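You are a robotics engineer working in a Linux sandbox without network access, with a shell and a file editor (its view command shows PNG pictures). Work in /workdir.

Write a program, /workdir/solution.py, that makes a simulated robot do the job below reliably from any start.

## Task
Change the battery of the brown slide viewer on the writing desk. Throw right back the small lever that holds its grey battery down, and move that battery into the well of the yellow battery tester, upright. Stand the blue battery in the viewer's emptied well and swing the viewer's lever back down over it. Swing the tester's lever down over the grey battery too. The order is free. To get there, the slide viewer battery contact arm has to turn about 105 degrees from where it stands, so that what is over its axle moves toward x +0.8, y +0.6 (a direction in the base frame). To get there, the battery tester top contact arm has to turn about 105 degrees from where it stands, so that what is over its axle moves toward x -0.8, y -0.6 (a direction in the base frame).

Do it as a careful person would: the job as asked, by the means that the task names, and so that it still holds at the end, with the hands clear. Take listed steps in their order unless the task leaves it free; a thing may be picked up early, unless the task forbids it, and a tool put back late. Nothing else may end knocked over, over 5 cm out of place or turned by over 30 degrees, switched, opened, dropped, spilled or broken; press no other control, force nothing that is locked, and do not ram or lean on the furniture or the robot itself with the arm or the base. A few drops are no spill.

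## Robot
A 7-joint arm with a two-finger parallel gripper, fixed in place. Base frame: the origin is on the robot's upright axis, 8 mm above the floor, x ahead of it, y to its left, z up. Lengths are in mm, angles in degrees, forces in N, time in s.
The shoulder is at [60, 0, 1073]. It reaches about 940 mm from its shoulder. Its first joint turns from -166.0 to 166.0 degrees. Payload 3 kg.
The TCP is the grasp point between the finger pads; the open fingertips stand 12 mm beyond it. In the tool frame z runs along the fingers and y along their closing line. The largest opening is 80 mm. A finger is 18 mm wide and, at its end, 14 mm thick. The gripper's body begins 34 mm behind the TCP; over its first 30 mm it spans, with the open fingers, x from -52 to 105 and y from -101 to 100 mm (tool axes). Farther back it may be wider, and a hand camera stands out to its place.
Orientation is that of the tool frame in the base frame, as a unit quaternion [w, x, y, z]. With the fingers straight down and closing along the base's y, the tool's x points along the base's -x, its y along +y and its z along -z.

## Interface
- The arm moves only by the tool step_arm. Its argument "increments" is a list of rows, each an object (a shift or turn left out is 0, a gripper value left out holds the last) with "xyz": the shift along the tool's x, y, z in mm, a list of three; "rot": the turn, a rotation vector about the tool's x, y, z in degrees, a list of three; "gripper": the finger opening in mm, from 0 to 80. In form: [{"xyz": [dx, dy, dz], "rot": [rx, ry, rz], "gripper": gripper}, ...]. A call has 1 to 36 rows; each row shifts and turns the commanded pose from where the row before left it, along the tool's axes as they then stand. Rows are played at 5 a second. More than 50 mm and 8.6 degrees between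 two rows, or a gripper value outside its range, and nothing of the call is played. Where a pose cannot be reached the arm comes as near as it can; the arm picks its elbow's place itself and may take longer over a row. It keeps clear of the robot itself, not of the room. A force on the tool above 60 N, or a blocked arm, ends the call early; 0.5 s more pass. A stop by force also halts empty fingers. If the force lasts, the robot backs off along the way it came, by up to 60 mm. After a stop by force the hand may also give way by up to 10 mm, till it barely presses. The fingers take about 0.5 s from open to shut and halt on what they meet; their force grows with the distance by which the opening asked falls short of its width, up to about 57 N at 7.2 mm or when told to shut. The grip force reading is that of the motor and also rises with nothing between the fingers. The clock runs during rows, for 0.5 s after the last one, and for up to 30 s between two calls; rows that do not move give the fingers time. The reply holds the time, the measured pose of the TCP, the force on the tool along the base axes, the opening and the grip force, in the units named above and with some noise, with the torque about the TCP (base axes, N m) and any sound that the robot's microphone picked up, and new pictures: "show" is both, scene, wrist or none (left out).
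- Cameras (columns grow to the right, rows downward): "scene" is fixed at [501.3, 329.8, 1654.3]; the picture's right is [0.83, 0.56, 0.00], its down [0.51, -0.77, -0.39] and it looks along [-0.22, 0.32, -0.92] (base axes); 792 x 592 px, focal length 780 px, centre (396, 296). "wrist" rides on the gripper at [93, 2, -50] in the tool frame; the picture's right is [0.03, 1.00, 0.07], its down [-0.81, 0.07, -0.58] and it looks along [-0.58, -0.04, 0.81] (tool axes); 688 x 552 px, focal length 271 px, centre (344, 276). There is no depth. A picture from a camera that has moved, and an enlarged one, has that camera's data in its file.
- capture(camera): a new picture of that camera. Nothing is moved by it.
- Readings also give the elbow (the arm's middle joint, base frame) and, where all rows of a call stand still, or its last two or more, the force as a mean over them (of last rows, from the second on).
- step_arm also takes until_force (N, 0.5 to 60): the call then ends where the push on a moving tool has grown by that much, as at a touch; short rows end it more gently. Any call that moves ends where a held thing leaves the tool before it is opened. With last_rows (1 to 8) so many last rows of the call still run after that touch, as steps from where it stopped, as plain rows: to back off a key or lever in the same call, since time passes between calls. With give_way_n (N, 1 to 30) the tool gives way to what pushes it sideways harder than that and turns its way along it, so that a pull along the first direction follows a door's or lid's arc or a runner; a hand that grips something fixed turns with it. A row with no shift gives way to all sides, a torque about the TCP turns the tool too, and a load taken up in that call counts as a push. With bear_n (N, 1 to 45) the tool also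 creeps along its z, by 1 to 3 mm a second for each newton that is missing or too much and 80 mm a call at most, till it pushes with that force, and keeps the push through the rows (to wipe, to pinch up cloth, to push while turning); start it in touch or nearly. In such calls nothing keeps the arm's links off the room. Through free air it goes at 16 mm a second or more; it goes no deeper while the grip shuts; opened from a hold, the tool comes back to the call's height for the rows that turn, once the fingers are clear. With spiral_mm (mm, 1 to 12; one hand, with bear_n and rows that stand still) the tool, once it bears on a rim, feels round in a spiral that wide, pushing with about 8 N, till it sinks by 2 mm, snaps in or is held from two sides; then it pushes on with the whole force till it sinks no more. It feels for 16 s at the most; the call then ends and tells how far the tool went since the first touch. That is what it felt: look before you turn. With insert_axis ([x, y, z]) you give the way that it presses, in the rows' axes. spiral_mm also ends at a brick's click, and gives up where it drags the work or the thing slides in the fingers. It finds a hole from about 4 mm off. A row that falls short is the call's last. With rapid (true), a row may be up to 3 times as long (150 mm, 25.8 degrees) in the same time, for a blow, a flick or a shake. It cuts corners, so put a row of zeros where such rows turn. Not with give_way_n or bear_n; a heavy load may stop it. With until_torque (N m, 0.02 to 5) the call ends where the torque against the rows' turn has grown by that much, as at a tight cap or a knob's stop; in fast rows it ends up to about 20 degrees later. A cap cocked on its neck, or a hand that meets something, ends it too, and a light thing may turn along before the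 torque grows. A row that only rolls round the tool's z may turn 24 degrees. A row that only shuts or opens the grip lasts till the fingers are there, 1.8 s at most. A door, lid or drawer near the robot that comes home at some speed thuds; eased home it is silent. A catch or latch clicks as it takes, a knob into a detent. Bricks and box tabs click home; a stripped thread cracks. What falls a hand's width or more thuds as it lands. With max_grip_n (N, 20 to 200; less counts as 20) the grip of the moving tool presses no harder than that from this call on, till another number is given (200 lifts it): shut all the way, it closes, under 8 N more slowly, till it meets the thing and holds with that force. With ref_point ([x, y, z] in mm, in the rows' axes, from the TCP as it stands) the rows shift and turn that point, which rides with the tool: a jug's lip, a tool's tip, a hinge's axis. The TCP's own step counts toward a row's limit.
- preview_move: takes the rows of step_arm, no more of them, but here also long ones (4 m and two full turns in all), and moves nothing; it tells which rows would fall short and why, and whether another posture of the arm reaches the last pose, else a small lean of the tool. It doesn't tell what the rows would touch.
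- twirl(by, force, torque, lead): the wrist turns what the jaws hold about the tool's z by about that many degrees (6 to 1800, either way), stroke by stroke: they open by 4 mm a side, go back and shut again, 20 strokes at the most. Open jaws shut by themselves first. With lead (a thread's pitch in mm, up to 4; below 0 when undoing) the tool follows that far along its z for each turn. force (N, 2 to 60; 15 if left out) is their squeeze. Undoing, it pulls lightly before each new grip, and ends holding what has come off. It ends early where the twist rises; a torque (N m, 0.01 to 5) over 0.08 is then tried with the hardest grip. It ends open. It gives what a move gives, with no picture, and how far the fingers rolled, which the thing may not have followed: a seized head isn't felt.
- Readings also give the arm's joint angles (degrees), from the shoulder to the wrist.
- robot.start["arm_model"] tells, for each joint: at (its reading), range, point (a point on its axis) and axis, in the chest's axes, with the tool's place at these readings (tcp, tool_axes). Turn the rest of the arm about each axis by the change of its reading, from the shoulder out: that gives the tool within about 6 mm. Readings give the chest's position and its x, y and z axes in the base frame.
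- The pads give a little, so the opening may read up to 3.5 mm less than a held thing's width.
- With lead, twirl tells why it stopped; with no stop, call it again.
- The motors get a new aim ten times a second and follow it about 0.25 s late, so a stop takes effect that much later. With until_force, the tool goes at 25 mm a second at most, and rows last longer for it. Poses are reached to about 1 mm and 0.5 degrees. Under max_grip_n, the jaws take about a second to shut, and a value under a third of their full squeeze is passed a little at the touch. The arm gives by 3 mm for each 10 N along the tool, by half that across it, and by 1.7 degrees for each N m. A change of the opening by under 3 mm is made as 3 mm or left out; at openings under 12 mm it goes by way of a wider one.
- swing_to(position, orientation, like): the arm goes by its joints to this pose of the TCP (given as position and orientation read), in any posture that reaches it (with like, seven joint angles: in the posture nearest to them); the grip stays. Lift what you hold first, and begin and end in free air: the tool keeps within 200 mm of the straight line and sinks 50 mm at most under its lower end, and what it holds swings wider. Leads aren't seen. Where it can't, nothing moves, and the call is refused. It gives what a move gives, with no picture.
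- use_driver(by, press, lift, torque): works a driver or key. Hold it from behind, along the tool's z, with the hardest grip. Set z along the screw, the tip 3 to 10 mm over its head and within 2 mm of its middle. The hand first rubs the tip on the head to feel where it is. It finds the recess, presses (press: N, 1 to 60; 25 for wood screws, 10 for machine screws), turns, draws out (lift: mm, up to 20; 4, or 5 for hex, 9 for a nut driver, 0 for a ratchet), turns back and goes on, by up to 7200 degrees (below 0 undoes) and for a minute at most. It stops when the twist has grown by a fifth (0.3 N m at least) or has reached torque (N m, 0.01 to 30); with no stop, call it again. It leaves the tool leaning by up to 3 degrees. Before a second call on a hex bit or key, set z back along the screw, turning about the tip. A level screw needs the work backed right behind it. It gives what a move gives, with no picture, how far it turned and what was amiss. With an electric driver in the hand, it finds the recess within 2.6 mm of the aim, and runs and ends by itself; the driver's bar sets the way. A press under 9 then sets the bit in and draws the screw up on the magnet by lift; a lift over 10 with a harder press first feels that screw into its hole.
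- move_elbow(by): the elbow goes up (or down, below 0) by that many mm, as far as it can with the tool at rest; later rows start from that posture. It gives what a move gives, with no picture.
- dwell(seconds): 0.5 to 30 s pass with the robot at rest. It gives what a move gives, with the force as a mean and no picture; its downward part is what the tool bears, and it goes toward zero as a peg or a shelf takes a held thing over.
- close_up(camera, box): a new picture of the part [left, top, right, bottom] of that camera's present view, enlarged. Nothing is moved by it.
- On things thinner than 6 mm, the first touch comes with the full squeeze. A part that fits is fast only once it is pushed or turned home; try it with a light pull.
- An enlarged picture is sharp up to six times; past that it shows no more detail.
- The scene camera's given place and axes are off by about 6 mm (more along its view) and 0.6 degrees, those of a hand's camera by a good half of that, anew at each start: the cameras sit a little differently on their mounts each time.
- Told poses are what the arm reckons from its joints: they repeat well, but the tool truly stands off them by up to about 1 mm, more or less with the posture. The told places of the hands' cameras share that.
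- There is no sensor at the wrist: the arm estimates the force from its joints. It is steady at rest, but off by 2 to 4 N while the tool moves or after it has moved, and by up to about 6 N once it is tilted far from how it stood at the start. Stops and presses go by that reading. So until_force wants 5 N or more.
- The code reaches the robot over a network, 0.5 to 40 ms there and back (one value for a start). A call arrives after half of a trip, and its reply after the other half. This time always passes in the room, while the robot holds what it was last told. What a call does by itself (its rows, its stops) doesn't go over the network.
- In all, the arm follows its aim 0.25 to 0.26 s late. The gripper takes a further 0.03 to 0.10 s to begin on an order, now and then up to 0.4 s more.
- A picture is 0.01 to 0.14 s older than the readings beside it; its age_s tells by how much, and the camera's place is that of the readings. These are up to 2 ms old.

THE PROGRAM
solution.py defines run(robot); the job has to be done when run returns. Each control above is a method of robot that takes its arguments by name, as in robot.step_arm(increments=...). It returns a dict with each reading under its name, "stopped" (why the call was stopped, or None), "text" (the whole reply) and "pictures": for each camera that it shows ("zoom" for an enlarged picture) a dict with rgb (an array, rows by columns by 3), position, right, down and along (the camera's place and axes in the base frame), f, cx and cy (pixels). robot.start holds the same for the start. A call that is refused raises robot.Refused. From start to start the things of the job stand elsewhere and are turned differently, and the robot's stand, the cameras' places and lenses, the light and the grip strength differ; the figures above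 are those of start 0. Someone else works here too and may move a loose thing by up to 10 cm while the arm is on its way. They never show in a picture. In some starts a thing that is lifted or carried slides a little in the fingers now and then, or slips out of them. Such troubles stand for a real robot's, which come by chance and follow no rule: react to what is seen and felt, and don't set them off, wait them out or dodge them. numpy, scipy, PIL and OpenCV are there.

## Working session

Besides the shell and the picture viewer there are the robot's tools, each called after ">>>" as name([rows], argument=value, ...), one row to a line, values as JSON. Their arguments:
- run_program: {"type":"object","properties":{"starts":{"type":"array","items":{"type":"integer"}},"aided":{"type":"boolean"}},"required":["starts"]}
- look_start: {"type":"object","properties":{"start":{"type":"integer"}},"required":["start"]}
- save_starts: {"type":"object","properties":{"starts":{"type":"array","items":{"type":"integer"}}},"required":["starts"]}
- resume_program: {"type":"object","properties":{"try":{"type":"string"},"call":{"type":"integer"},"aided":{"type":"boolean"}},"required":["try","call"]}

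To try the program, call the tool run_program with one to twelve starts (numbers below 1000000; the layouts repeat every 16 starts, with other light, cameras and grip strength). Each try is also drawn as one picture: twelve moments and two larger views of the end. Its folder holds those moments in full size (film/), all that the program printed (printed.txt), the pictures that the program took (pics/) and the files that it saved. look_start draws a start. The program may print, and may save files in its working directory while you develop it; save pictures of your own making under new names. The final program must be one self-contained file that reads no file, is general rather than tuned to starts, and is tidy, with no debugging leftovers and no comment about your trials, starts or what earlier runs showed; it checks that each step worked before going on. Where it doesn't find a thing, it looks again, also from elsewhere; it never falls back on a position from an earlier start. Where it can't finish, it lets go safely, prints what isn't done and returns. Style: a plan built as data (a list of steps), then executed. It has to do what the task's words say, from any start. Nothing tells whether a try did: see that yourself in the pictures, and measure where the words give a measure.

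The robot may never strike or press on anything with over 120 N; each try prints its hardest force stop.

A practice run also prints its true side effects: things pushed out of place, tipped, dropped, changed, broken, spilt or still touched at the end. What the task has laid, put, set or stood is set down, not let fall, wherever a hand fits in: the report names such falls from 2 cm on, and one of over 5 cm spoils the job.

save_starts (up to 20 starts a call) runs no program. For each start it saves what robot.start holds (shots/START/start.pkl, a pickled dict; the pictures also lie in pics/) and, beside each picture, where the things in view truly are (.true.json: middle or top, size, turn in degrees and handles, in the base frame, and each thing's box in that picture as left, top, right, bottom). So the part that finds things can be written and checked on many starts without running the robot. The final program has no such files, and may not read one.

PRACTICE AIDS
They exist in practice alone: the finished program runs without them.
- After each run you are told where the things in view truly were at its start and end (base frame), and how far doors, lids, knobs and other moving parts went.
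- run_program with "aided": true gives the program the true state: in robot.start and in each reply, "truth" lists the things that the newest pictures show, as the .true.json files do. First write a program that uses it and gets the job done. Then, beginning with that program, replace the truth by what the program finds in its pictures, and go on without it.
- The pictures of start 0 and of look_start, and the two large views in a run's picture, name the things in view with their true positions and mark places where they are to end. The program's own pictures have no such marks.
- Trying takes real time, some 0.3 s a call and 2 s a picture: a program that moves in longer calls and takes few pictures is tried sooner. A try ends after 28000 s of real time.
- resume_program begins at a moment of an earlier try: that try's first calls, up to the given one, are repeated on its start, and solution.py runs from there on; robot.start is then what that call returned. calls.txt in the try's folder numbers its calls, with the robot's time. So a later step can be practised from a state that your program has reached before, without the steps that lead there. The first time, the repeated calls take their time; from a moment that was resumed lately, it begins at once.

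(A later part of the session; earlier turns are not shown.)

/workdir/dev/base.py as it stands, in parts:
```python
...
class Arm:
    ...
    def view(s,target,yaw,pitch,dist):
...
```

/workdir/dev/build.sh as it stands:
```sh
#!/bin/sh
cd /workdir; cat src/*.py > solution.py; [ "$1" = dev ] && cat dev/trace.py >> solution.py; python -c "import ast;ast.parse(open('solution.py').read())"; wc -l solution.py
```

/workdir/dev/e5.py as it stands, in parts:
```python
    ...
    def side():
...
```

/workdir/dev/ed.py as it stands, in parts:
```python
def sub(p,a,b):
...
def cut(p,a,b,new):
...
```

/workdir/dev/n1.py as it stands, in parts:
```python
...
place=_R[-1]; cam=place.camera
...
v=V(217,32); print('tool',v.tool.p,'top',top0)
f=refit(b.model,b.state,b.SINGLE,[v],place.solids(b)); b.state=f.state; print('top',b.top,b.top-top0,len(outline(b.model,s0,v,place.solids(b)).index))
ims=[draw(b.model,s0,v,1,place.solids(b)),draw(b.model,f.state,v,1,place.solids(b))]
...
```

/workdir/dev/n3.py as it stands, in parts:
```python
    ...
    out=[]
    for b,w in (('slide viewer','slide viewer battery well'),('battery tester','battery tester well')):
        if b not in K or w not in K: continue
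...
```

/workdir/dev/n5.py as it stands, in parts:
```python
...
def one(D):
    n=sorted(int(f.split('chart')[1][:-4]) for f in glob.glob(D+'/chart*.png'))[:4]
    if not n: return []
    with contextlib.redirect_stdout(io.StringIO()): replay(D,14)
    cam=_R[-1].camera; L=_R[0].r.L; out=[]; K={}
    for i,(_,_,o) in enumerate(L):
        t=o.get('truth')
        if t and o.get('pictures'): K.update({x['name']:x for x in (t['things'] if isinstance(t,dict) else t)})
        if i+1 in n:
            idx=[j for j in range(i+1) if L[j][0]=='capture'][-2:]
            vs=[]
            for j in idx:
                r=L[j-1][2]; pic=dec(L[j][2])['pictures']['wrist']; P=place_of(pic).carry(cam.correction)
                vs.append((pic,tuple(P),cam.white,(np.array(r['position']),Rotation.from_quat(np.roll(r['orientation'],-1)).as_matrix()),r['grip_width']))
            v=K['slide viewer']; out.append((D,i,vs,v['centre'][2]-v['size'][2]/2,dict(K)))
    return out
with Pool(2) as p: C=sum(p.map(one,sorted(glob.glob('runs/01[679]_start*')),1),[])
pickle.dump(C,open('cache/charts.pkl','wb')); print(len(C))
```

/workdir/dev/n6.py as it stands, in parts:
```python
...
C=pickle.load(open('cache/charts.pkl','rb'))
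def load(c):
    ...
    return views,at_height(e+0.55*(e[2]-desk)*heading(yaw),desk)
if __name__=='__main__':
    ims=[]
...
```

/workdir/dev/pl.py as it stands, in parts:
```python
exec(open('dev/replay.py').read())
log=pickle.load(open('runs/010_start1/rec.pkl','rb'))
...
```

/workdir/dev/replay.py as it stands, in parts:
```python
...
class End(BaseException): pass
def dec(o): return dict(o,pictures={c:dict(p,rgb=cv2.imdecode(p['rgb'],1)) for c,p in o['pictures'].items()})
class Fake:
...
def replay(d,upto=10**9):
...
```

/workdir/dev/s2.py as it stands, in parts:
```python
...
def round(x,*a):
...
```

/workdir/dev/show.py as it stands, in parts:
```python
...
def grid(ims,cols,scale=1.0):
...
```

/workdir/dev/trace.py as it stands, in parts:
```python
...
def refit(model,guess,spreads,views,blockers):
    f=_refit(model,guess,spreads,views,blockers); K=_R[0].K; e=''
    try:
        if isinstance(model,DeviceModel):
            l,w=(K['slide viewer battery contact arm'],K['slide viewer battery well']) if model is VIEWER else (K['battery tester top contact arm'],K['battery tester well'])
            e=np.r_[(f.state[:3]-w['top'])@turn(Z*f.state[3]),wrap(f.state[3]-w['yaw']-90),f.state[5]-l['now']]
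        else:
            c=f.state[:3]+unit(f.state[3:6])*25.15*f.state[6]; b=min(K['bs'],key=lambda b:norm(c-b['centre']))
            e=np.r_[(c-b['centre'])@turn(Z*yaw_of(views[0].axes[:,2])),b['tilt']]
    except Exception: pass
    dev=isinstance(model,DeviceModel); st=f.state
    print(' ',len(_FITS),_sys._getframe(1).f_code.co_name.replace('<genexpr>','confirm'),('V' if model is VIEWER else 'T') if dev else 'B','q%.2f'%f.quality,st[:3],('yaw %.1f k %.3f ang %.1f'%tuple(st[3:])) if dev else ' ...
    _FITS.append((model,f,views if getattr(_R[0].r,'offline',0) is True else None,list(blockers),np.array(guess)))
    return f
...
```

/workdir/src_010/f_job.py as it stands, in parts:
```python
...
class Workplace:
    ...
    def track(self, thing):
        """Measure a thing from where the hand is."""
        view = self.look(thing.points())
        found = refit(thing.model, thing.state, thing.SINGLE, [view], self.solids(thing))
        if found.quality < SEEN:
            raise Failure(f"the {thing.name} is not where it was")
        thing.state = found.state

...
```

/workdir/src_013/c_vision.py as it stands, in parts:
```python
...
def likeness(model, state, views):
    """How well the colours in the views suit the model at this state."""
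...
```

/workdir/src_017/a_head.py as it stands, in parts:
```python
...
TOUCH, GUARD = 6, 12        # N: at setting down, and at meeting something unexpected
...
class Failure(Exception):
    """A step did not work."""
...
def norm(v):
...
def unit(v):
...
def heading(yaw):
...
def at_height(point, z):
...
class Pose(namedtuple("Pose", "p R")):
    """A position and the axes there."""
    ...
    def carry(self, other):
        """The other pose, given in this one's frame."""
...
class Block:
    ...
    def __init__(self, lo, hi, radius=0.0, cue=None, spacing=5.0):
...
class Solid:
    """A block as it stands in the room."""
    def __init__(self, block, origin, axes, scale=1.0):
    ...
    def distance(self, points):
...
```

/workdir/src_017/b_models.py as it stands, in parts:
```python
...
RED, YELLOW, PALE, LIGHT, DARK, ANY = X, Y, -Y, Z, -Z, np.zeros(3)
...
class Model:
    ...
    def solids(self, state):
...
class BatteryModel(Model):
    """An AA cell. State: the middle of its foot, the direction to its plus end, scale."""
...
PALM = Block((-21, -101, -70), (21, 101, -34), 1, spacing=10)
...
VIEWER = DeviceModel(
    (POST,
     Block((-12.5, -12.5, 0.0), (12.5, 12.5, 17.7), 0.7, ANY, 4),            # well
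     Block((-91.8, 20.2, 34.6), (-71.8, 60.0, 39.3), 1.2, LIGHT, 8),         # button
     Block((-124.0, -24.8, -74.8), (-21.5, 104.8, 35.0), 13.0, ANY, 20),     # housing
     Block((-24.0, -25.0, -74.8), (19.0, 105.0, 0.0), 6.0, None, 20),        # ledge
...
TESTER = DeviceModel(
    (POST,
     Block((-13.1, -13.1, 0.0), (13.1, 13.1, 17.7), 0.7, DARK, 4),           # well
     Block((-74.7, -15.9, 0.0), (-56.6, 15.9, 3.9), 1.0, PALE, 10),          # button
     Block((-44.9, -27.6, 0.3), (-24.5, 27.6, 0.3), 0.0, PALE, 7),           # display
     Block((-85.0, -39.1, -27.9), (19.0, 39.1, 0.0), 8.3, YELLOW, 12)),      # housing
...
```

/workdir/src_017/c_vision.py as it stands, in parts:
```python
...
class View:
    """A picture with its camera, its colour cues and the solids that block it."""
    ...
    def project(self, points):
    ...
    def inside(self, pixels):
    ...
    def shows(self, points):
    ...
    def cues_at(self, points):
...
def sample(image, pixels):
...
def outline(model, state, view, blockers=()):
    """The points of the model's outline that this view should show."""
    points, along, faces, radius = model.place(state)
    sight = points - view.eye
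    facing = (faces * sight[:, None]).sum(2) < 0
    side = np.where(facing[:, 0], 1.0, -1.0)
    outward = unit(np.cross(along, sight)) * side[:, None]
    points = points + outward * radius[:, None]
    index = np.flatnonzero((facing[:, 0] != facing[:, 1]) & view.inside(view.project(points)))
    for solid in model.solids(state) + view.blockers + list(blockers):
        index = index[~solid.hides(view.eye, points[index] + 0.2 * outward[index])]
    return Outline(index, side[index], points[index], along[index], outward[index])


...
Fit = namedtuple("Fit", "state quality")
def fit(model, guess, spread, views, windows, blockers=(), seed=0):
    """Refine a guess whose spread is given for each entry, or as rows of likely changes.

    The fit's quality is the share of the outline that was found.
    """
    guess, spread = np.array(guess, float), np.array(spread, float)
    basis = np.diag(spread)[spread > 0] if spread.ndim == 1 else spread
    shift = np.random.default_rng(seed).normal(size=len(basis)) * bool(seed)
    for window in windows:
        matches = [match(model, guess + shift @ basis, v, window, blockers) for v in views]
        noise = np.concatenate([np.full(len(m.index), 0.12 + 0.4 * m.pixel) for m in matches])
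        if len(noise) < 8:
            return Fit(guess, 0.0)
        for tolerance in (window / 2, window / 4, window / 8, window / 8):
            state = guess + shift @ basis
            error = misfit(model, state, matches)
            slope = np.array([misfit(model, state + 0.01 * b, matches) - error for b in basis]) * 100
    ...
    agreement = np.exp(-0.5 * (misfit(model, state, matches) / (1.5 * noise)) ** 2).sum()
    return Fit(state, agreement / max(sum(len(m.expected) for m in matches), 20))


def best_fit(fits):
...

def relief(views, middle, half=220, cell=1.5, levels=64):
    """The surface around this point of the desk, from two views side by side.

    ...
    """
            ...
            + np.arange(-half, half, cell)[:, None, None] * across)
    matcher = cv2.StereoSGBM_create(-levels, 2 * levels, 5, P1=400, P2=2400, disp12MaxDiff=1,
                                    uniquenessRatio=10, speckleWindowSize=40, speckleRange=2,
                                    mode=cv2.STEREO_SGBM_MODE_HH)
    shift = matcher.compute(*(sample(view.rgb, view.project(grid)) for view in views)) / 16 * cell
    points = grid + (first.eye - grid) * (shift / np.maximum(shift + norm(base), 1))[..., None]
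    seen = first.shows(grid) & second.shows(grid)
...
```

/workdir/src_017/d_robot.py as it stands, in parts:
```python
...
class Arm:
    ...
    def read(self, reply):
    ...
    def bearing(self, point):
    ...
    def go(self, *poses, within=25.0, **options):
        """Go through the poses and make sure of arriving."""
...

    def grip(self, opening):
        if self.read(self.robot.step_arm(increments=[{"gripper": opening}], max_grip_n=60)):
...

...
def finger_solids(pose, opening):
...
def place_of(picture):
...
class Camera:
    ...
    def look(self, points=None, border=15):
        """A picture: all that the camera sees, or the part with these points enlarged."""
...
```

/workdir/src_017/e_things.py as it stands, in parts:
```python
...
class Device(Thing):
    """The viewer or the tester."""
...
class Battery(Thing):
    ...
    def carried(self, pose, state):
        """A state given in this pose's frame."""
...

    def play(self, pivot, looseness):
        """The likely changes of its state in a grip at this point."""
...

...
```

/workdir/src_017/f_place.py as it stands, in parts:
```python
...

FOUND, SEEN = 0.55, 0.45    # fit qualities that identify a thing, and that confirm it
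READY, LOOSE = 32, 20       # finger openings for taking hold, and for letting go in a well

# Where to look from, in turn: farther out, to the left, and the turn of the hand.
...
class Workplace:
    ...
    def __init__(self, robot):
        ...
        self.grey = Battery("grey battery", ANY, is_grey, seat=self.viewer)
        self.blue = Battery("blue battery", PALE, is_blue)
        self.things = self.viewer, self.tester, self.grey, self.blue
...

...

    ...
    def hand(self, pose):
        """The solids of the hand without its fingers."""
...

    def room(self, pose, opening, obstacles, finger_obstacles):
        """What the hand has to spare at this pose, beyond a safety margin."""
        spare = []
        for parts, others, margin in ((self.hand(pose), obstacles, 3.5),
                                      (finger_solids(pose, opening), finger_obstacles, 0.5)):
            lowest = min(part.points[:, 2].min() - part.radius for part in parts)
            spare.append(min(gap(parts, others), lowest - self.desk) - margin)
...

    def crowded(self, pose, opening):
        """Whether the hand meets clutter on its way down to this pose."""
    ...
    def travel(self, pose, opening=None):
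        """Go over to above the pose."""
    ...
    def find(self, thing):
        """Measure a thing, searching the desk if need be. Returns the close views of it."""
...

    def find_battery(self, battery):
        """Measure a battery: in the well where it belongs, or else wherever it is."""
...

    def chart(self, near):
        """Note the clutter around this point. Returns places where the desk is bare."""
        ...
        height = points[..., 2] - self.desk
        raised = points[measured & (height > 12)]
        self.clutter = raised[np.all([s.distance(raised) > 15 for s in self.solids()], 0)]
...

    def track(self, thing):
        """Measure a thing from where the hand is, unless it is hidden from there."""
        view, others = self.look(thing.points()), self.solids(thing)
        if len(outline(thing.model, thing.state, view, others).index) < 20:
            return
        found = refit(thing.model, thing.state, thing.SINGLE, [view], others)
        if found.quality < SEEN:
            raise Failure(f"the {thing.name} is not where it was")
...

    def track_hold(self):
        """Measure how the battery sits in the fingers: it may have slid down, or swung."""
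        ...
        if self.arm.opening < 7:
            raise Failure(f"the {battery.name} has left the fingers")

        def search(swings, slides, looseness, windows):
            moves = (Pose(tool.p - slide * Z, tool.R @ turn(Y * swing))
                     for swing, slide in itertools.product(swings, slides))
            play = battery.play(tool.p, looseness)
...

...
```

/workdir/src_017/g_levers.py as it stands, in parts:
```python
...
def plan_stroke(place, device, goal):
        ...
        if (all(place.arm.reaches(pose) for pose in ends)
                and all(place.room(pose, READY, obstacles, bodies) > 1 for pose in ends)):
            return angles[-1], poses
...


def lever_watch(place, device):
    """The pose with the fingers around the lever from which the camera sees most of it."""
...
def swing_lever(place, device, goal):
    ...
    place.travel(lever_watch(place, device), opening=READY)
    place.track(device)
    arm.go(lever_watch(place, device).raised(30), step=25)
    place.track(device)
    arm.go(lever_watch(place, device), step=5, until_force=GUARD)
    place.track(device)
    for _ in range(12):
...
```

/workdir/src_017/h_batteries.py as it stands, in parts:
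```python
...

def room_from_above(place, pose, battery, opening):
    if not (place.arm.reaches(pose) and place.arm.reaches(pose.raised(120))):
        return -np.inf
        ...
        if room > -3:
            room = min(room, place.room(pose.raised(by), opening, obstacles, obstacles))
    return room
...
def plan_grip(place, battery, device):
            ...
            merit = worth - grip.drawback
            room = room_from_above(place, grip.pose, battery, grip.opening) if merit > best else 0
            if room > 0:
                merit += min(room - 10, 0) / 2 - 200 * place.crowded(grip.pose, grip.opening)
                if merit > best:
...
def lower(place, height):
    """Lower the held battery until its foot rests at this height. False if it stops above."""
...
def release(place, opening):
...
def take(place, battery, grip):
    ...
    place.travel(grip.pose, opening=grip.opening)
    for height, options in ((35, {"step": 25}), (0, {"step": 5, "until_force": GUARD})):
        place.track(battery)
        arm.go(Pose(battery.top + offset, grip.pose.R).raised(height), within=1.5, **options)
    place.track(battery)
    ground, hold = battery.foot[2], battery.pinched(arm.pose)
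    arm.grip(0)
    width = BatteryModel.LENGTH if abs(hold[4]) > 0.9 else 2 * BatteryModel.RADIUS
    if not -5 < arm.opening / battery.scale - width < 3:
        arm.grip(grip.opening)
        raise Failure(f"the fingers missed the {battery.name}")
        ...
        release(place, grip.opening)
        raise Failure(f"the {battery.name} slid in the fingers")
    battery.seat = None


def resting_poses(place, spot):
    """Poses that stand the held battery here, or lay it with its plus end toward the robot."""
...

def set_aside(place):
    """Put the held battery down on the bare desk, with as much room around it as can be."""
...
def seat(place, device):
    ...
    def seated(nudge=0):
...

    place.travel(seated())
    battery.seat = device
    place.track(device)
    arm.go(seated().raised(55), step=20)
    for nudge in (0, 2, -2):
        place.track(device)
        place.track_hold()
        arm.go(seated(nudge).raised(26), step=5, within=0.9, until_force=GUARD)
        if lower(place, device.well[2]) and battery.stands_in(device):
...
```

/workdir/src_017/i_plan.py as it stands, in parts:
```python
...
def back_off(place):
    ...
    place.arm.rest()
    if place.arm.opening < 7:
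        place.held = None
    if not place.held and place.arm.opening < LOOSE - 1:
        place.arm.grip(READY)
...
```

View /workdir/view/a.png

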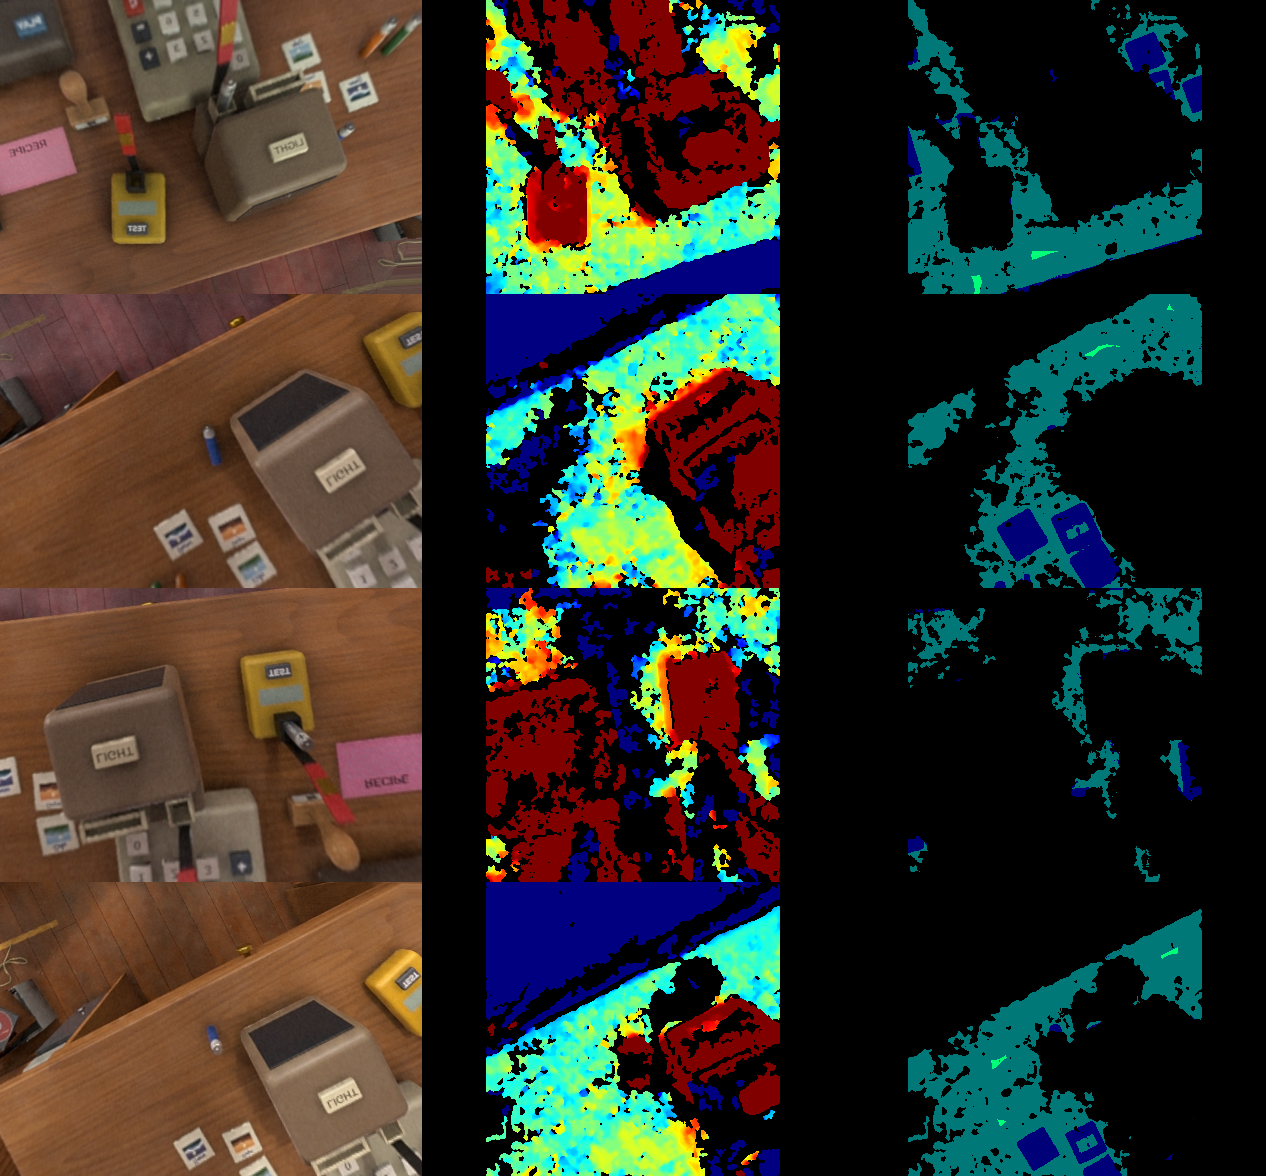

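```bash
cd /workdir && cat > dev/n7.py <<'E'
__name__='x'
exec(open('dev/n6.py').read())
def relief2(views, middle, half=220, cell=1.5, levels=64, sig=10, gain=400, block=5, P1=400, P2=2400, uniq=10):
    first, second = views
    base = second.eye - first.eye
    along, across = unit(at_height(base, 0)), unit(np.cross(Z, base))
    wide = half + levels * cell
    grid_ = (middle + np.arange(-wide, wide, cell)[:, None] * along + np.arange(-half, half, cell)[:, None, None] * across)
    matcher = cv2.StereoSGBM_create(-levels, 2 * levels, block, P1=P1, P2=P2, disp12MaxDiff=1, uniquenessRatio=uniq, speckleWindowSize=40, speckleRange=2, mode=cv2.STEREO_SGBM_MODE_HH)
    def prep(v):
        a=sample(v.rgb,v.project(grid_))
        if not sig: return a
        a=np.log(a+20.0); return np.clip(128+gain*(a-cv2.GaussianBlur(a,(0,0),sig)),0,255).astype(np.uint8)
    shift = matcher.compute(*map(prep,views)) / 16 * cell
    points = grid_ + (first.eye - grid_) * (shift / np.maximum(shift + norm(base), 1))[..., None]
    seen = first.shows(grid_) & second.shows(grid_)
    return points, (shift > -levels * cell) & (distance_transform_edt(seen) > 5)
V=[dict(sig=0),dict(gain=100),dict(gain=200,P1=800,P2=6000),dict(gain=100,block=7,P1=1200,P2=8000)]
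ims=[]
for k in (25,27,28,13):
    views,middle=load(C[k])
    for kw in V:
        p,m=relief2(views,middle,**kw); h=p[...,2]-middle[2]
        ims.append((cv2.applyColorMap(np.clip(128+h*5,0,255).astype(np.uint8),cv2.COLORMAP_JET)*m[...,None]).astype(np.uint8)[:,60:-60])
cv2.imwrite('view/a.png',grid(ims,len(V),.85))
E
python dev/n7.py
```

```text
(no output)
```

View /workdir/view/a.png

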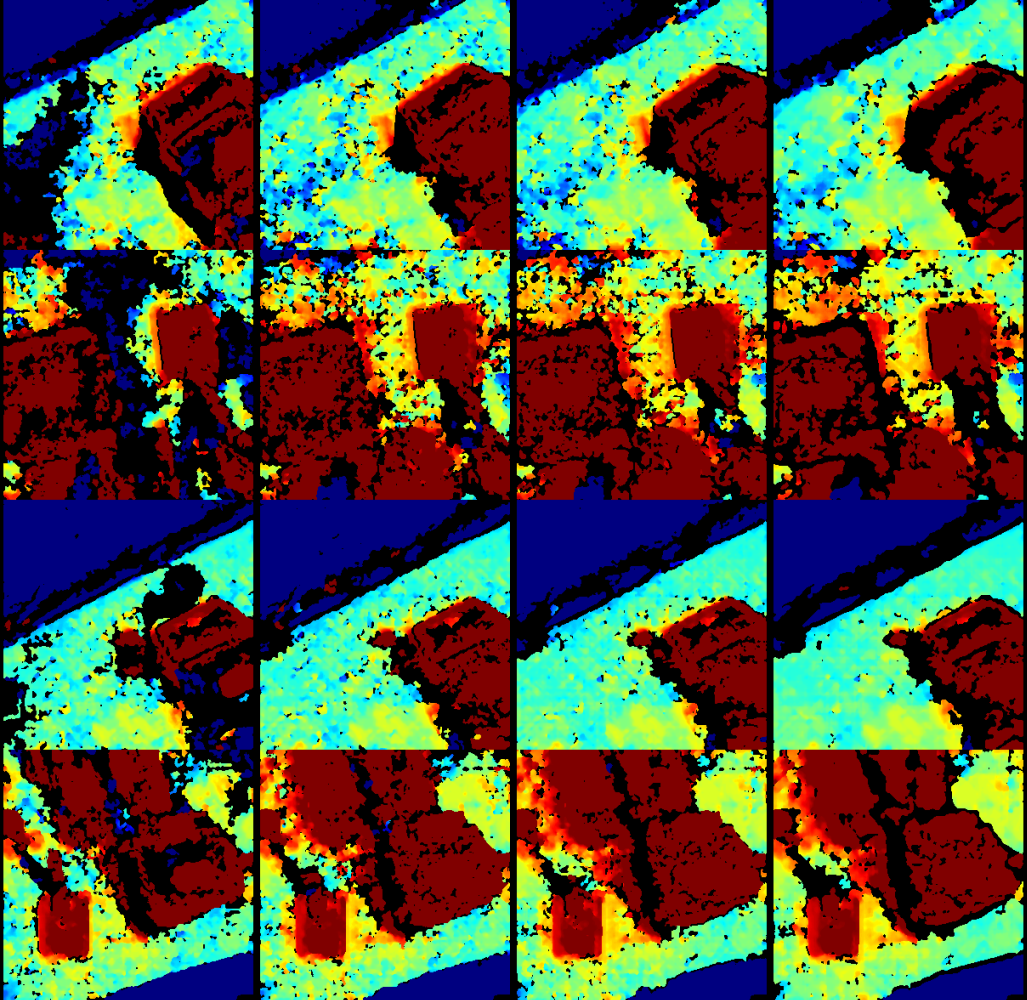

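```bash
cd /workdir && cat > dev/n8.py <<'E'
exec(open('dev/n7.py').read().split("V=[dict")[0])
V=[dict(sig=0),dict(gain=100,block=7,P1=1200,P2=8000),dict(sig=25,gain=100,block=7,P1=1200,P2=8000),dict(sig=25,gain=150,block=7,P1=1200,P2=6000),dict(sig=5,gain=150,block=7,P1=1200,P2=6000),dict(sig=3,gain=150,block=7,P1=800,P2=4000)]
ims=[];T=[]
for k,c in enumerate(C):
    views,middle=load(c); row=[]
    for kw in V:
        p,m=relief2(views,middle,**kw); h=p[...,2]-middle[2]
        flat,tint=m&(abs(h)<12),views[0].cues_at(p)[...,:2]
        desk=norm(tint-np.median(tint[flat],0))<0.08
        flat&=desk
        bare=distance_transform_edt(cv2.medianBlur(flat.astype(np.uint8),9))>24
        false=(m&(h>12)&(norm(tint-np.median(tint[flat],0))<0.04)).sum()
        row+=[bare[::8,::8].sum(),false]
        if k in (25,27,28,13,19): 
            im=(cv2.applyColorMap(np.clip(128+h*5,0,255).astype(np.uint8),cv2.COLORMAP_JET)*m[...,None]).astype(np.uint8); im[bare]=255; ims.append(im[:,60:-60])
    T.append(row)
T=np.array(T); print(np.quantile(T,[0,.1,.5,.9,1],axis=0).astype(int))
cv2.imwrite('view/a.png',grid(ims,len(V),.7))
E
python dev/n8.py
```

```text
[[   0  580   11  152   12  151   12  389    8  508    3  423]
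 [  24  743  104  510  105  438  104  678   98  765   50  632]
 [  85 1445  186 1349  192 1163  192 1335  176 1518  174 1535]
 [ 210 3098  307 4357  312 3810  313 3956  301 4523  290 4045]
 [ 278 4336  373 9243  376 6363  378 6118  369 8709  356 7314]]
```

View /workdir/view/a.png

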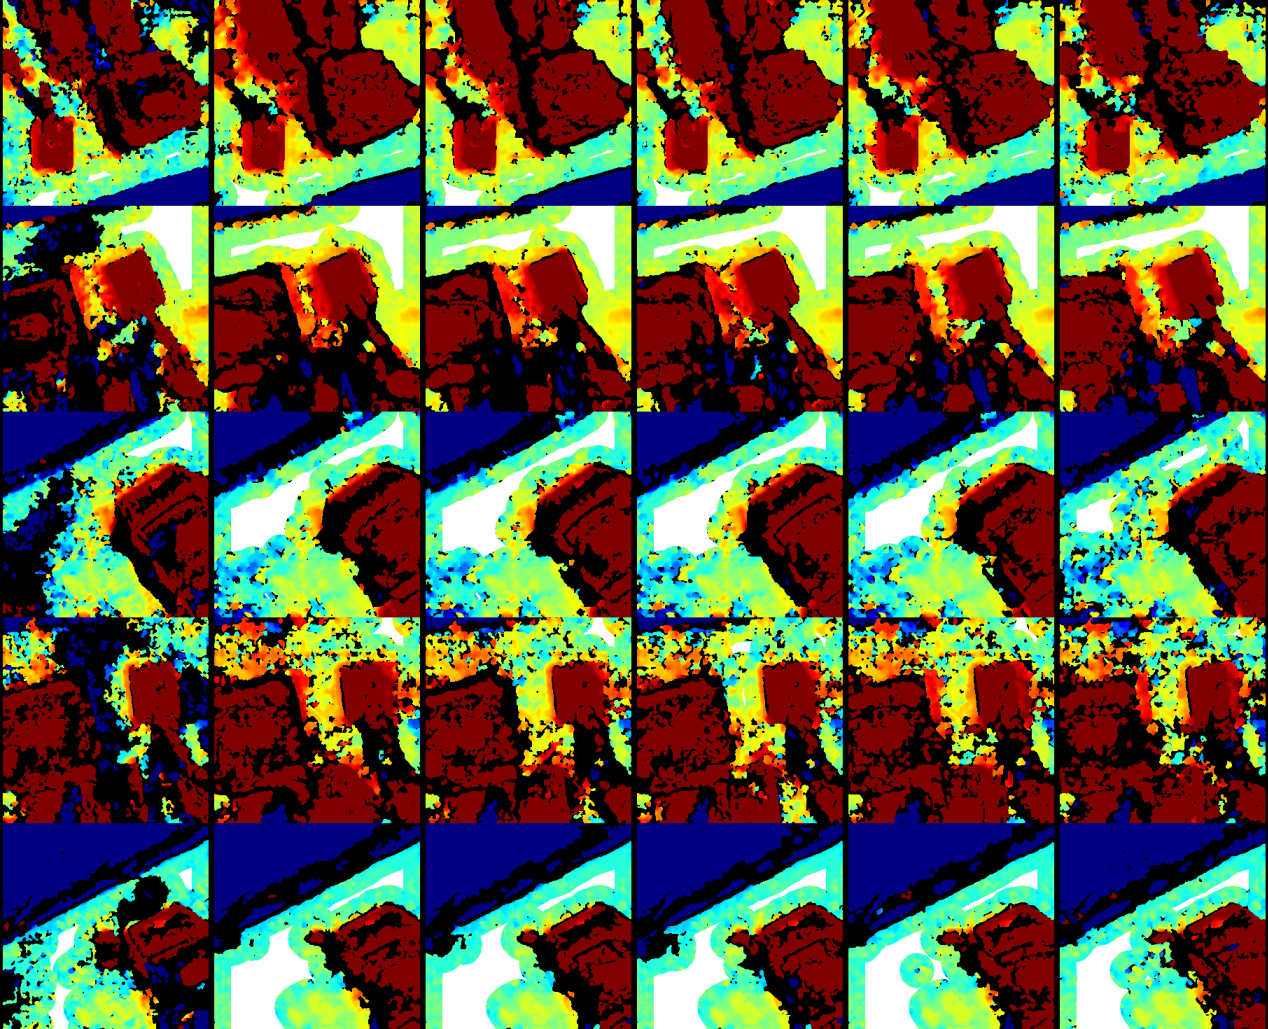

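```bash
cd /workdir && cp -r src src_018 && cat dev/ed.py && cat > dev/n9.py <<'E'
exec(open('dev/replay.py').read())
from multiprocessing import Pool
def one(D):
    with contextlib.redirect_stdout(io.StringIO()): replay(D,14)
    cam=_R[-1].camera; L=_R[0].r.L; out=[]; K={}; prev=None
    for i,(n,_,o) in enumerate(L):
        t=o.get('truth')
        if not (t and o.get('pictures')) : continue
        T=t['things'] if isinstance(t,dict) else t
        K.update({x['name']:x for x in T})
        if i<15 or n=='start': continue
        r=L[i-1][2]; pic,=o['pictures'].values(); P=place_of(pic).carry(cam.correction)
        cur=(pic,tuple(P),cam.white,(np.array(r['position']),Rotation.from_quat(np.roll(r['orientation'],-1)).as_matrix()),r['grip_width']); bs=[x for x in T if x['name']=='battery']
        if prev and 105<norm(prev[0][1][0]-P.p)<115 and r['grip_width']>70 and 300<pic['f']<1000:
            v=View(dec(o)['pictures']['zoom'],*P)
            name=min(('slide viewer battery well','battery tester well'),key=lambda w:norm(v.project(np.array(K[w]['top'],float))-v.size/2))
            if v.inside(v.project(np.array(K[name]['top'],float))): out.append((D,i,[prev[0],cur],name,dict(K),bs+prev[1]))
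            prev=None
        else: prev=cur,bs
    return out
with Pool(2) as p: C=sum(p.map(one,sorted(glob.glob('runs/01[679]_start*')),1),[])
pickle.dump(C,open('cache/wells.pkl','wb')); print(len(C))
E
time OMP_NUM_THREADS=1 timeout 560 python dev/n9.py | tail -25; cat dev/pl.py
```

```text
def sub(p,a,b):
    s=open(p).read(); assert s.count(a)==1,(p,a,s.count(a)); open(p,'w').write(s.replace(a,b))
def cut(p,a,b,new):
    s=open(p).read(); i=s.index(a); j=s.index(b,i) if b else len(s); open(p,'w').write(s[:i]+new+s[j:])
exec(open('dev/replay.py').read())
log=pickle.load(open('runs/010_start1/rec.pkl','rb'))
class R0:
    start=dec(log[0][2])
    def capture(s,**k): return dec(log[1][2])
place=Workplace(R0()); del log
rng=np.random.default_rng(int(sys.argv[2])); U=rng.uniform
for n in range(int(sys.argv[3])):
    k=U(.92,1.08); place.scale=k; place.desk=758*k
    bear=U(52,66); w=np.array([60,0,place.desk+74.8*k])+U(680,780)*heading(bear); yaw=bear+U(-27,-5)
    place.viewer.state=np.r_[w,yaw,k,110]; A=turn(Z*yaw)
    place.tester.state=np.r_[w+k*A@(U(-70,15),U(-165,-128),-46.9),yaw+U(-25,15),k,110]
    place.grey.state=np.r_[place.tester.well,Z,k]
    if sys.argv[1]=='up':
        o=np.array([U(-150,-25),U(120,160),-74.8]); place.blue.state=np.r_[w+k*A@o,Z,k]; d=0
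    else:
        o=np.array([U(-200,-25),U(135,230),-74.8+7.05]); d=U(-180,180); u=heading(yaw+d); place.blue.state=np.r_[w+k*A@o-25*k*u,u,k]
    t=_tm.time(); print('k %.2f r %.0f'%(k,norm(place.blue.middle[:2]-(60,0))),o[:2].round(),round(d),end='')
    try:
        with contextlib.redirect_stdout(io.StringIO()) as f: P=plan_grip(place,place.blue,place.viewer)
        print(' dyaw %.0f'%wrap(yaw_of(P.pose.R[:,1])-90-yaw),f.getvalue().strip()[12:],'%.1fs'%(_tm.time()-t))
    except Failure as e: print(' FAIL')multiprocessing.pool.RemoteTraceback: 
"""
Traceback (most recent call last):
  File "/workdir/dev/n9.py", line 4, in one
    with contextlib.redirect_stdout(io.StringIO()): replay(D,14)
                                                    ~~~~~~^^^^^^
  File "<string>", line 25, in replay
  File "<string>", line 9, in __init__
FileNotFoundError: [Errno 2] No such file or directory: 'runs/017_start23/rec.pkl'
"""

The above exception was the direct cause of the following exception:

Traceback (most recent call last):
  File "/workdir/dev/n9.py", line 21, in <module>
    with Pool(2) as p: C=sum(p.map(one,sorted(glob.glob('runs/01[679]_start*')),1),[])
                             ~~~~~^^^^^^^^^^^^^^^^^^^^^^^^^^^^^^^^^^^^^^^^^^^^^^^^
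FileNotFoundError: [Errno 2] No such file or directory: 'runs/017_start23/rec.pkl'

real	1m15.080s
user	2m25.152s
sys	0m1.312s
```

```bash
cd /workdir && sed -i "s#sorted(glob.glob('runs/01\[679\]_start\*'))#sorted(f[:-8] for f in glob.glob('runs/01[679]_start*/rec.pkl'))#" dev/n9.py && OMP_NUM_THREADS=1 timeout 560 python dev/n9.py | tail -25
cat > /tmp/e.py <<'E'
exec(open('dev/ed.py').read())
v='src/c_vision.py'
sub(v,'''    outward = unit(np.cross(along, sight)) * side[:, None]
    points = points + outward * radius[:, None]
    index = np.flatnonzero((facing[:, 0] != facing[:, 1]) & view.inside(view.project(points)))
''','''    across = np.cross(along, unit(sight))
    outward = unit(across) * side[:, None]
    points = points + outward * radius[:, None]
    index = np.flatnonzero((facing[:, 0] != facing[:, 1]) & (norm(across) > 0.3)
                           & view.inside(view.project(points)))
''')
sub(v,'''    The fit's quality is the share of the outline that was found.
''','''    The fit's quality is the share of the outline that was found. Going out of sight doesn't raise it.
''')
sub(v,'''    return Fit(state, agreement / max(sum(len(m.expected) for m in matches), 20))
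''','''    at_first = sum(len(outline(model, guess, view, blockers).index) for view in views)
    return Fit(state, agreement / max(sum(len(m.expected) for m in matches), 0.8 * at_first, 20))
''')
sub(v,'''    matcher = cv2.StereoSGBM_create(-levels, 2 * levels, 5, P1=400, P2=2400, disp12MaxDiff=1,
''','''    matcher = cv2.StereoSGBM_create(-levels, 2 * levels, 7, P1=1200, P2=8000, disp12MaxDiff=1,
''')
sub(v,'''    shift = matcher.compute(*(sample(view.rgb, view.project(grid)) for view in views)) / 16 * cell
''','''    images = [evenly_lit(sample(view.rgb, view.project(grid))) for view in views]
    shift = matcher.compute(*images) / 16 * cell
''')
sub(v,'''def relief(''','''def evenly_lit(image):
    level = np.log(image + 20.0)
    return np.clip(128 + 100 * (level - cv2.GaussianBlur(level, (0, 0), 25)), 0, 255).astype(np.uint8)


def relief(''')
E
python /tmp/e.py
cat > dev/o1.py <<'E'
exec(open('dev/replay.py').read())
from multiprocessing import Pool
refit=_refit
C=pickle.load(open('cache/wells.pkl','rb'))
def load(c):
    D,i,vs,name,K,bs=c; views=[]
    for pic,P,white,tool,op in vs:
        v=View(dict(pic,rgb=cv2.imdecode(pic['rgb'],1)),*P,white); tool=Pose(*tool); v.blockers=finger_solids(tool,op)+[Solid(PALM,*tool)]; views.append(v)
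    isv='viewer' in name; d=Device('d',VIEWER if isv else TESTER,0); W=K[name]; k=K['slide viewer']['size'][0]/129.8
    ang=K['slide viewer battery contact arm' if isv else 'battery tester top contact arm']['now']
    f=fit(d.model,np.r_[W['top'],W['yaw']+90,k,ang],d.STEREO[0],views,(3,2,1,.6)); d.state=f.state
    b=[b for b in bs if norm(np.subtract(b['centre'],W['top'])-25*Z)<15]
    return d,views,(b[0]['tilt'] if b else None),f.quality
def one(k):
    d,views,tilt,q=load(C[k]); out=[]
    for cue,col in ((ANY,is_grey),(PALE,is_blue)):
        b=Battery('b',cue,col); t=_tm.time()
        f=refit(b.model,np.r_[d.well,Z,d.scale],b.STEREO,views,d.solids())
        leans=[heading(d.yaw+by) for by in range(45,360,90)]
        g=best_fit(fit(b.model,np.r_[d.well-2*l+2*Z,Z+.3*l,d.scale],(2,2,2,.07,.07,.07,0),views,(4,2,1,.6),d.solids()) for l in leans)
        out+=[f.quality,max(b.likeness(f.state,v) for v in views),g.quality,max(b.likeness(g.state,v) for v in views)]
    return k,C[k][0][5:],C[k][1],'V' if d.model is VIEWER else 'T',round(d.angle),tilt,q,np.array(out)
if __name__=='__main__':
    with Pool(2) as p: R=p.map(one,range(len(C)),4)
    pickle.dump(R,open('cache/wells_out.pkl','wb'))
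E
time OMP_NUM_THREADS=1 timeout 480 python dev/o1.py
```

```text
279
real	3m6.129s
user	6m5.382s
sys	0m1.439s
```

```bash
cd /workdir && diff -r src src_018 | head -50; cat > dev/o2.py <<'E'
import pickle,numpy as np
np.set_printoptions(precision=2,suppress=True,linewidth=200)
R=pickle.load(open('cache/wells_out.pkl','rb'))
R=[r for r in R if r[6]>.5]; print(len(R))
for dev in 'VT':
  for nm,sel in (('empty',lambda r:r[5] is None),('full open',lambda r:r[5] is not None and r[5]<8 and r[4]>50),('full shut',lambda r:r[5] is not None and r[4]<50),('lean',lambda r:r[5] is not None and r[5]>=8)):
    A=np.array([r[7] for r in R if r[3]==dev and sel(r)])
    if len(A): print(dev,nm,len(A),'\n  min',A.min(0),'\n  med',np.median(A,0),'\n  max',A.max(0))
E
python dev/o2.py
```

```text
diff -r src/c_vision.py src_018/c_vision.py
59,60c59
<     across = np.cross(along, unit(sight))
<     outward = unit(across) * side[:, None]
---
>     outward = unit(np.cross(along, sight)) * side[:, None]
62,63c61
<     index = np.flatnonzero((facing[:, 0] != facing[:, 1]) & (norm(across) > 0.3)
<                            & view.inside(view.project(points)))
---
>     index = np.flatnonzero((facing[:, 0] != facing[:, 1]) & view.inside(view.project(points)))
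113c111
<     The fit's quality is the share of the outline that was found. Going out of sight doesn't raise it.
---
>     The fit's quality is the share of the outline that was found.
132,133c130
<     at_first = sum(len(outline(model, guess, view, blockers).index) for view in views)
<     return Fit(state, agreement / max(sum(len(m.expected) for m in matches), 0.8 * at_first, 20))
---
>     return Fit(state, agreement / max(sum(len(m.expected) for m in matches), 20))
191,195d187
< def evenly_lit(image):
<     level = np.log(image + 20.0)
<     return np.clip(128 + 100 * (level - cv2.GaussianBlur(level, (0, 0), 25)), 0, 255).astype(np.uint8)
< 
< 
207c199
<     matcher = cv2.StereoSGBM_create(-levels, 2 * levels, 7, P1=1200, P2=8000, disp12MaxDiff=1,
---
>     matcher = cv2.StereoSGBM_create(-levels, 2 * levels, 5, P1=400, P2=2400, disp12MaxDiff=1,
210,211c202
<     images = [evenly_lit(sample(view.rgb, view.project(grid))) for view in views]
<     shift = matcher.compute(*images) / 16 * cell
---
>     shift = matcher.compute(*(sample(view.rgb, view.project(grid)) for view in views)) / 16 * cell
279
V empty 33 
  min [0.21 0.45 0.25 0.38 0.15 0.38 0.18 0.35] 
  med [0.29 0.96 0.3  0.58 0.2  0.45 0.23 0.45] 
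  max [0.39 1.32 0.38 1.22 0.27 0.45 0.3  0.45]
V full open 63 
  min [0.67 0.73 0.27 0.86 0.57 0.45 0.21 0.39] 
  med [0.77 1.29 0.36 1.34 0.71 1.27 0.3  1.05] 
  max [0.86 1.45 0.46 1.43 0.88 1.45 0.42 1.45]
V full shut 67 
  min [ 0.76  0.68  0.35  0.88  0.51  0.41  0.25 -0.1 ] 
  med [0.89 1.36 0.46 1.33 0.79 0.45 0.39 0.45] 
  max [0.95 1.45 0.6  1.43 0.91 1.45 0.51 1.45]
T empty 57 
  min [ 0.16  0.06  0.16 -0.03  0.12 -0.01  0.12 -0.16] 
  med [0.26 0.52 0.25 0.56 0.2  0.45 0.19 0.37] 
  max [0.35 0.99 0.43 1.17 0.5  0.45 0.43 0.45]
T full open 40 
  min [ 0.64  1.39  0.21  0.91  0.59  0.45  0.17 -0.03] 
  med [0.72 1.43 0.31 1.43 0.68 0.45 0.26 0.45] 
  max [0.85 1.45 0.43 1.45 0.8  0.45 0.38 0.45]
T full shut 19 
  min [0.81 1.32 0.29 1.02 0.52 0.31 0.29 0.06] 
  med [0.89 1.43 0.41 1.45 0.74 0.45 0.34 0.45] 
  max [0.95 1.45 0.55 1.45 0.82 0.45 0.48 0.45]
```

```bash
cd /workdir && cat >> dev/o2.py <<'E'
print()
A=np.array([r[7] for r in R if r[3]=='V' and r[5] is not None]); blue=A[:,5]>.5
print('blue in viewer',blue.sum(),np.sort(A[blue,4])[:6],'grey in viewer',np.sort(A[~blue,0])[:6])
A=np.array([r[7] for r in R if r[3]=='T' and r[5] is None]); print('empty tester, blue model',np.sort(A[:,4])[-5:])
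E
python dev/o2.py | tail -2; grep -n "seat\b" src/*.py
```

```text
blue in viewer 62 [0.62 0.64 0.65 0.65 0.65 0.66] grey in viewer [0.68 0.68 0.69 0.71 0.72 0.72]
empty tester, blue model [0.25 0.26 0.26 0.27 0.5 ]
src/e_things.py:66:    def __init__(self, name, cue, colour, seat=None):
src/e_things.py:68:        self.seat = seat
src/f_place.py:21:        self.grey = Battery("grey battery", ANY, is_grey, seat=self.viewer)
src/f_place.py:203:        if battery.seat:
src/f_place.py:204:            views = self.find(battery.seat)
src/f_place.py:205:            battery.state = np.r_[battery.seat.well, Z, battery.seat.scale]
src/f_place.py:206:            found = refit(battery.model, battery.state, battery.STEREO, views, battery.seat.solids())
src/f_place.py:210:            battery.seat = None
src/h_batteries.py:58:    front = battery.seat.yaw if battery.seat else place.arm.bearing(battery.foot)
src/h_batteries.py:115:    battery.seat = None
src/h_batteries.py:147:            battery.seat = None
src/h_batteries.py:156:def seat(place, device):
src/h_batteries.py:167:    battery.seat = device
src/i_plan.py:33:        if not battery.seat:
src/i_plan.py:36:    seat(place, device)
```

```bash
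cd /workdir && cat > /tmp/e.py <<'E'
exec(open('dev/ed.py').read())
d,e,f,g,h,i=('src/'+n+'.py' for n in 'd_robot e_things f_place g_levers h_batteries i_plan'.split())
sub(d,'''    def grip(self, opening):''','''    def creep(self, pose, within=25.0):
        """Go to the pose slowly, and give up on meeting something."""
        self.go(pose, within=within, step=5, until_force=GUARD)

    def grip(self, opening):''')
sub(e,'''    def __init__(self, name, cue, colour, seat=None):
        super().__init__(name, BatteryModel(cue), colour)
        self.seat = seat
''','''    def __init__(self, name, cue, colour, seats):
        super().__init__(name, BatteryModel(cue), colour)
        self.seats = seats      # the devices that it may be in, the likeliest first
''')
sub(f,'''FOUND, SEEN = 0.55, 0.45    # fit qualities that identify a thing, and that confirm it
''','''FOUND, SEEN = 0.55, 0.45    # fit qualities that identify a thing, and that confirm it
FILLED = 0.5                # the fit quality that tells a full well from an empty one
''')
sub(f,'is_grey, seat=self.viewer)','is_grey, [self.viewer])')
sub(f,'PALE, is_blue)','PALE, is_blue, [])')
sub(f,'''        spare = []
        for parts, others, margin in ((self.hand(pose), obstacles, 3.5),
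                                      (finger_solids(pose, opening), finger_obstacles, 0.5)):
''','''        spare, fingers = [], [s for opening in openings for s in finger_solids(pose, opening)]
        for parts, others, margin in ((self.hand(pose), obstacles, 3.5),
                                      (fingers, finger_obstacles, 0.5)):
''')
sub(f,'def room(self, pose, opening, obstacles','def room(self, pose, openings, obstacles')
cut(f,'    def find_battery(','    def chart(','''    def look_into(self, device, battery):
        """Measure a device. Returns whether the battery stands in its well, or leans in a corner."""
        views = self.find(device)
        for lean in (0 * X, *(heading(device.yaw + by) for by in range(45, 360, 90))):
            guess = np.r_[device.well - 2 * lean, Z + 0.3 * lean, device.scale]
            found = refit(battery.model, guess, battery.STEREO, views, device.solids())
            if found.quality > (FOUND if lean.any() else FILLED):
                battery.state = found.state
                return True
        return False

    def find_battery(self, battery):
        """Measure a battery: in a well where it may be, or else wherever it is."""
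        for device in battery.seats:
            if self.look_into(device, battery):
                battery.seats = [device]
                return
        battery.seats = []
        self.find(battery)

''')
cut(f,'        raised = points[measured & (height > 12)]','    def track(','''        flat, tint = measured & (abs(height) < 12), views[0].cues_at(points)[..., :2]
        if not flat.any():
            return np.zeros((0, 3))
        plain = norm(tint - np.median(tint[flat], 0)) < 0.08
        raised = points[measured & (height > np.where(plain, 25, 12))]
        self.clutter = raised[np.all([s.distance(raised) > 15 for s in self.solids()], 0)]
        bare = distance_transform_edt(cv2.medianBlur((flat & plain).astype(np.uint8), 9)) > 24
        return points[::8, ::8][bare[::8, ::8]]

    def hidden(self, thing, view):
        return len(outline(thing.model, thing.state, view, self.solids(thing)).index) < 20

''')
sub(f,'''        view, others = self.look(thing.points()), self.solids(thing)
        if len(outline(thing.model, thing.state, view, others).index) < 20:
            return
        found = refit(thing.model, thing.state, thing.SINGLE, [view], others)
''','''        view = self.look(thing.points())
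        if self.hidden(thing, view):
            return
        found = refit(thing.model, thing.state, thing.SINGLE, [view], self.solids(thing))
''')
sub(f,'''has left the fingers")

''','''has left the fingers")
        if self.hidden(battery, view):
            return

''')
sub(g,'place.room(pose, READY, obstacles','place.room(pose, [READY], obstacles')
sub(g,'''    place.track(device)
    arm.go(lever_watch(place, device).raised(30), step=25)
    place.track(device)
    arm.go(lever_watch(place, device), step=5, until_force=GUARD)
''','''    for height in (30, 0):
        place.track(device)
        arm.creep(lever_watch(place, device).raised(height))
''')
sub(h,'''def room_from_above(place, pose, battery, opening):
''','''def room_from_above(place, pose, battery, *openings):
''')
sub(h,'pose.raised(by), opening, obstacles','pose.raised(by), openings, obstacles')
sub(h,'''            room = room_from_above(place, grip.pose, battery, grip.opening) if merit > best else 0
            if room > 0:
''','''            if merit <= best:
                continue
            room = room_from_above(place, grip.pose, battery, grip.opening, battery.width(hold))
            if room > 0:
''')
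sub(h,'''    for height, options in ((35, {"step": 25}), (0, {"step": 5, "until_force": GUARD})):
        place.track(battery)
        arm.go(Pose(battery.top + offset, grip.pose.R).raised(height), within=1.5, **options)
''','''    for height in (35, 0):
        place.track(battery)
        pose = Pose(battery.top + offset, grip.pose.R)
        if room_from_above(place, pose, battery, grip.opening) < -3:
            raise Failure(f"there is less room beside the {battery.name} than it seemed")
        arm.creep(pose.raised(height), within=1.5)
''')
sub(h,'''    width = BatteryModel.LENGTH if abs(hold[4]) > 0.9 else 2 * BatteryModel.RADIUS
    if not -5 < arm.opening / battery.scale - width < 3:
''','''    if not -5 < arm.opening - battery.width(hold) < 3:
''')
sub(e,'''    def play(self''','''    def width(self, hold):
        """How far it keeps the fingers apart when so held."""
        return self.scale * (BatteryModel.LENGTH if abs(hold[4]) > 0.9 else 2 * BatteryModel.RADIUS)

    def play(self''')
sub(h,'''slid in the fingers")
    battery.seat = None
''','''slid in the fingers")
''')
cut(h,'def set_aside(','def seat(','''def clear_poses(place, opening):
    """Poses that put the held battery on the bare desk, with as much room around it as can be."""
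    origin = at_height(place.held.middle, place.desk)
    for left in (0, 200, -200):
        bare = place.chart(origin + left * heading(place.arm.bearing(origin) + 90))
        obstacles = np.vstack([place.clutter[::10], *(s.points for s in place.solids(place.held))])
        free = [min(norm((obstacles - spot)[:, :2]).min(), 130) for spot in bare]
        for spot in bare[np.argsort(norm(bare - origin) / 4 - free)]:
            for pose in resting_poses(place, at_height(spot, place.desk)):
                if (room_from_above(place, pose, place.held, opening) > -1
                        and not place.crowded(pose, opening)):
                    yield pose


def set_aside(place):
    battery, opening = place.held, place.arm.opening + 12
    pose = next(clear_poses(place, opening), None)
    if pose is None:
        raise Failure(f"there is no place to put the {battery.name} down")
    ground = battery.carried(pose, place.hold)[2]
    place.travel(pose)
    place.arm.creep(pose.raised(25), within=1.5)
    place.track_hold()
    if not lower(place, ground):
        raise Failure(f"the {battery.name} doesn't come down on the desk")
    release(place, opening)
    battery.seats = []


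''')
sub(h,'''    place.travel(seated())
    battery.seat = device
    place.track(device)
    arm.go(seated().raised(55), step=20)
''','''    battery.seats = [device] + [other for other in battery.seats if other is not device]
    place.travel(seated())
    place.track(device)
    arm.creep(seated().raised(55))
''')
sub(h,'arm.go(seated(nudge).raised(26), step=5, within=0.9, until_force=GUARD)','arm.creep(seated(nudge).raised(26), within=0.9)')
sub(h,'battery.seat.yaw if battery.seat else','battery.seats[0].yaw if battery.seats else')
sub(i,'if not battery.seat:','if not battery.seats:')
sub(i,'''    if place.arm.opening < 7:
        place.held = None
''','''    if place.held and place.arm.opening < 7:    # it has fallen: the search begins below the hand
        place.held.state = np.r_[at_height(place.arm.pose.p, place.desk), Z, place.held.scale]
        place.held = None
''')
E
python /tmp/e.py && sh dev/build.sh && cat > dev/o3.py <<'E'
__name__='x'
exec(open('dev/o1.py').read())
R0=pickle.load(open('cache/wells_out.pkl','rb'))
for r in [r for r in R0 if r[5] is None][int(sys.argv[1])::4]:
    d,views,tilt,q=load(C[r[0]]); b=Battery('b',ANY,is_grey); t=_tm.time()
    Q=[refit(b.model,np.r_[d.well-2*l,Z+.3*l,d.scale],b.STEREO,views,d.solids()).quality for l in [heading(d.yaw+by) for by in range(45,360,90)]]
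    print(r[3],round(max(Q),2),end='; ',flush=True)
print(_tm.time()-t)
E
(OMP_NUM_THREADS=1 python dev/o3.py 0 & OMP_NUM_THREADS=1 python dev/o3.py 1 >/tmp/o; wait; cat /tmp/o); sed -i 's/place.solids(b)).index))$/place.solids(b)).index))/' dev/n1.py; python dev/n1.py | sed -n 7,9p
```

```text
1405 solution.py
tool [290.1 586.5 890.3] top [289.6 586.2 744.6]
  15 <module> B q0.62 [289.2 587.1 697.7] tilt 0.0 moved 1.1 err [-35.5 -41.3   0.2   0. ]
top [289.2 587.1 744.6] [-0.5  0.9  0. ] 27Traceback (most recent call last):
  File "/workdir/dev/o3.py", line 5, in <module>
    d,views,tilt,q=load(C[r[0]]); b=Battery('b',ANY,is_grey); t=_tm.time()
                                    ~~~~~~~^^^^^^^^^^^^^^^^^
TypeError: Battery.__init__() missing 1 required positional argument: 'seats'
Traceback (most recent call last):
  File "/workdir/dev/o3.py", line 5, in <module>
    d,views,tilt,q=load(C[r[0]]); b=Battery('b',ANY,is_grey); t=_tm.time()
                                    ~~~~~~~^^^^^^^^^^^^^^^^^
TypeError: Battery.__init__() missing 1 required positional argument: 'seats'
```

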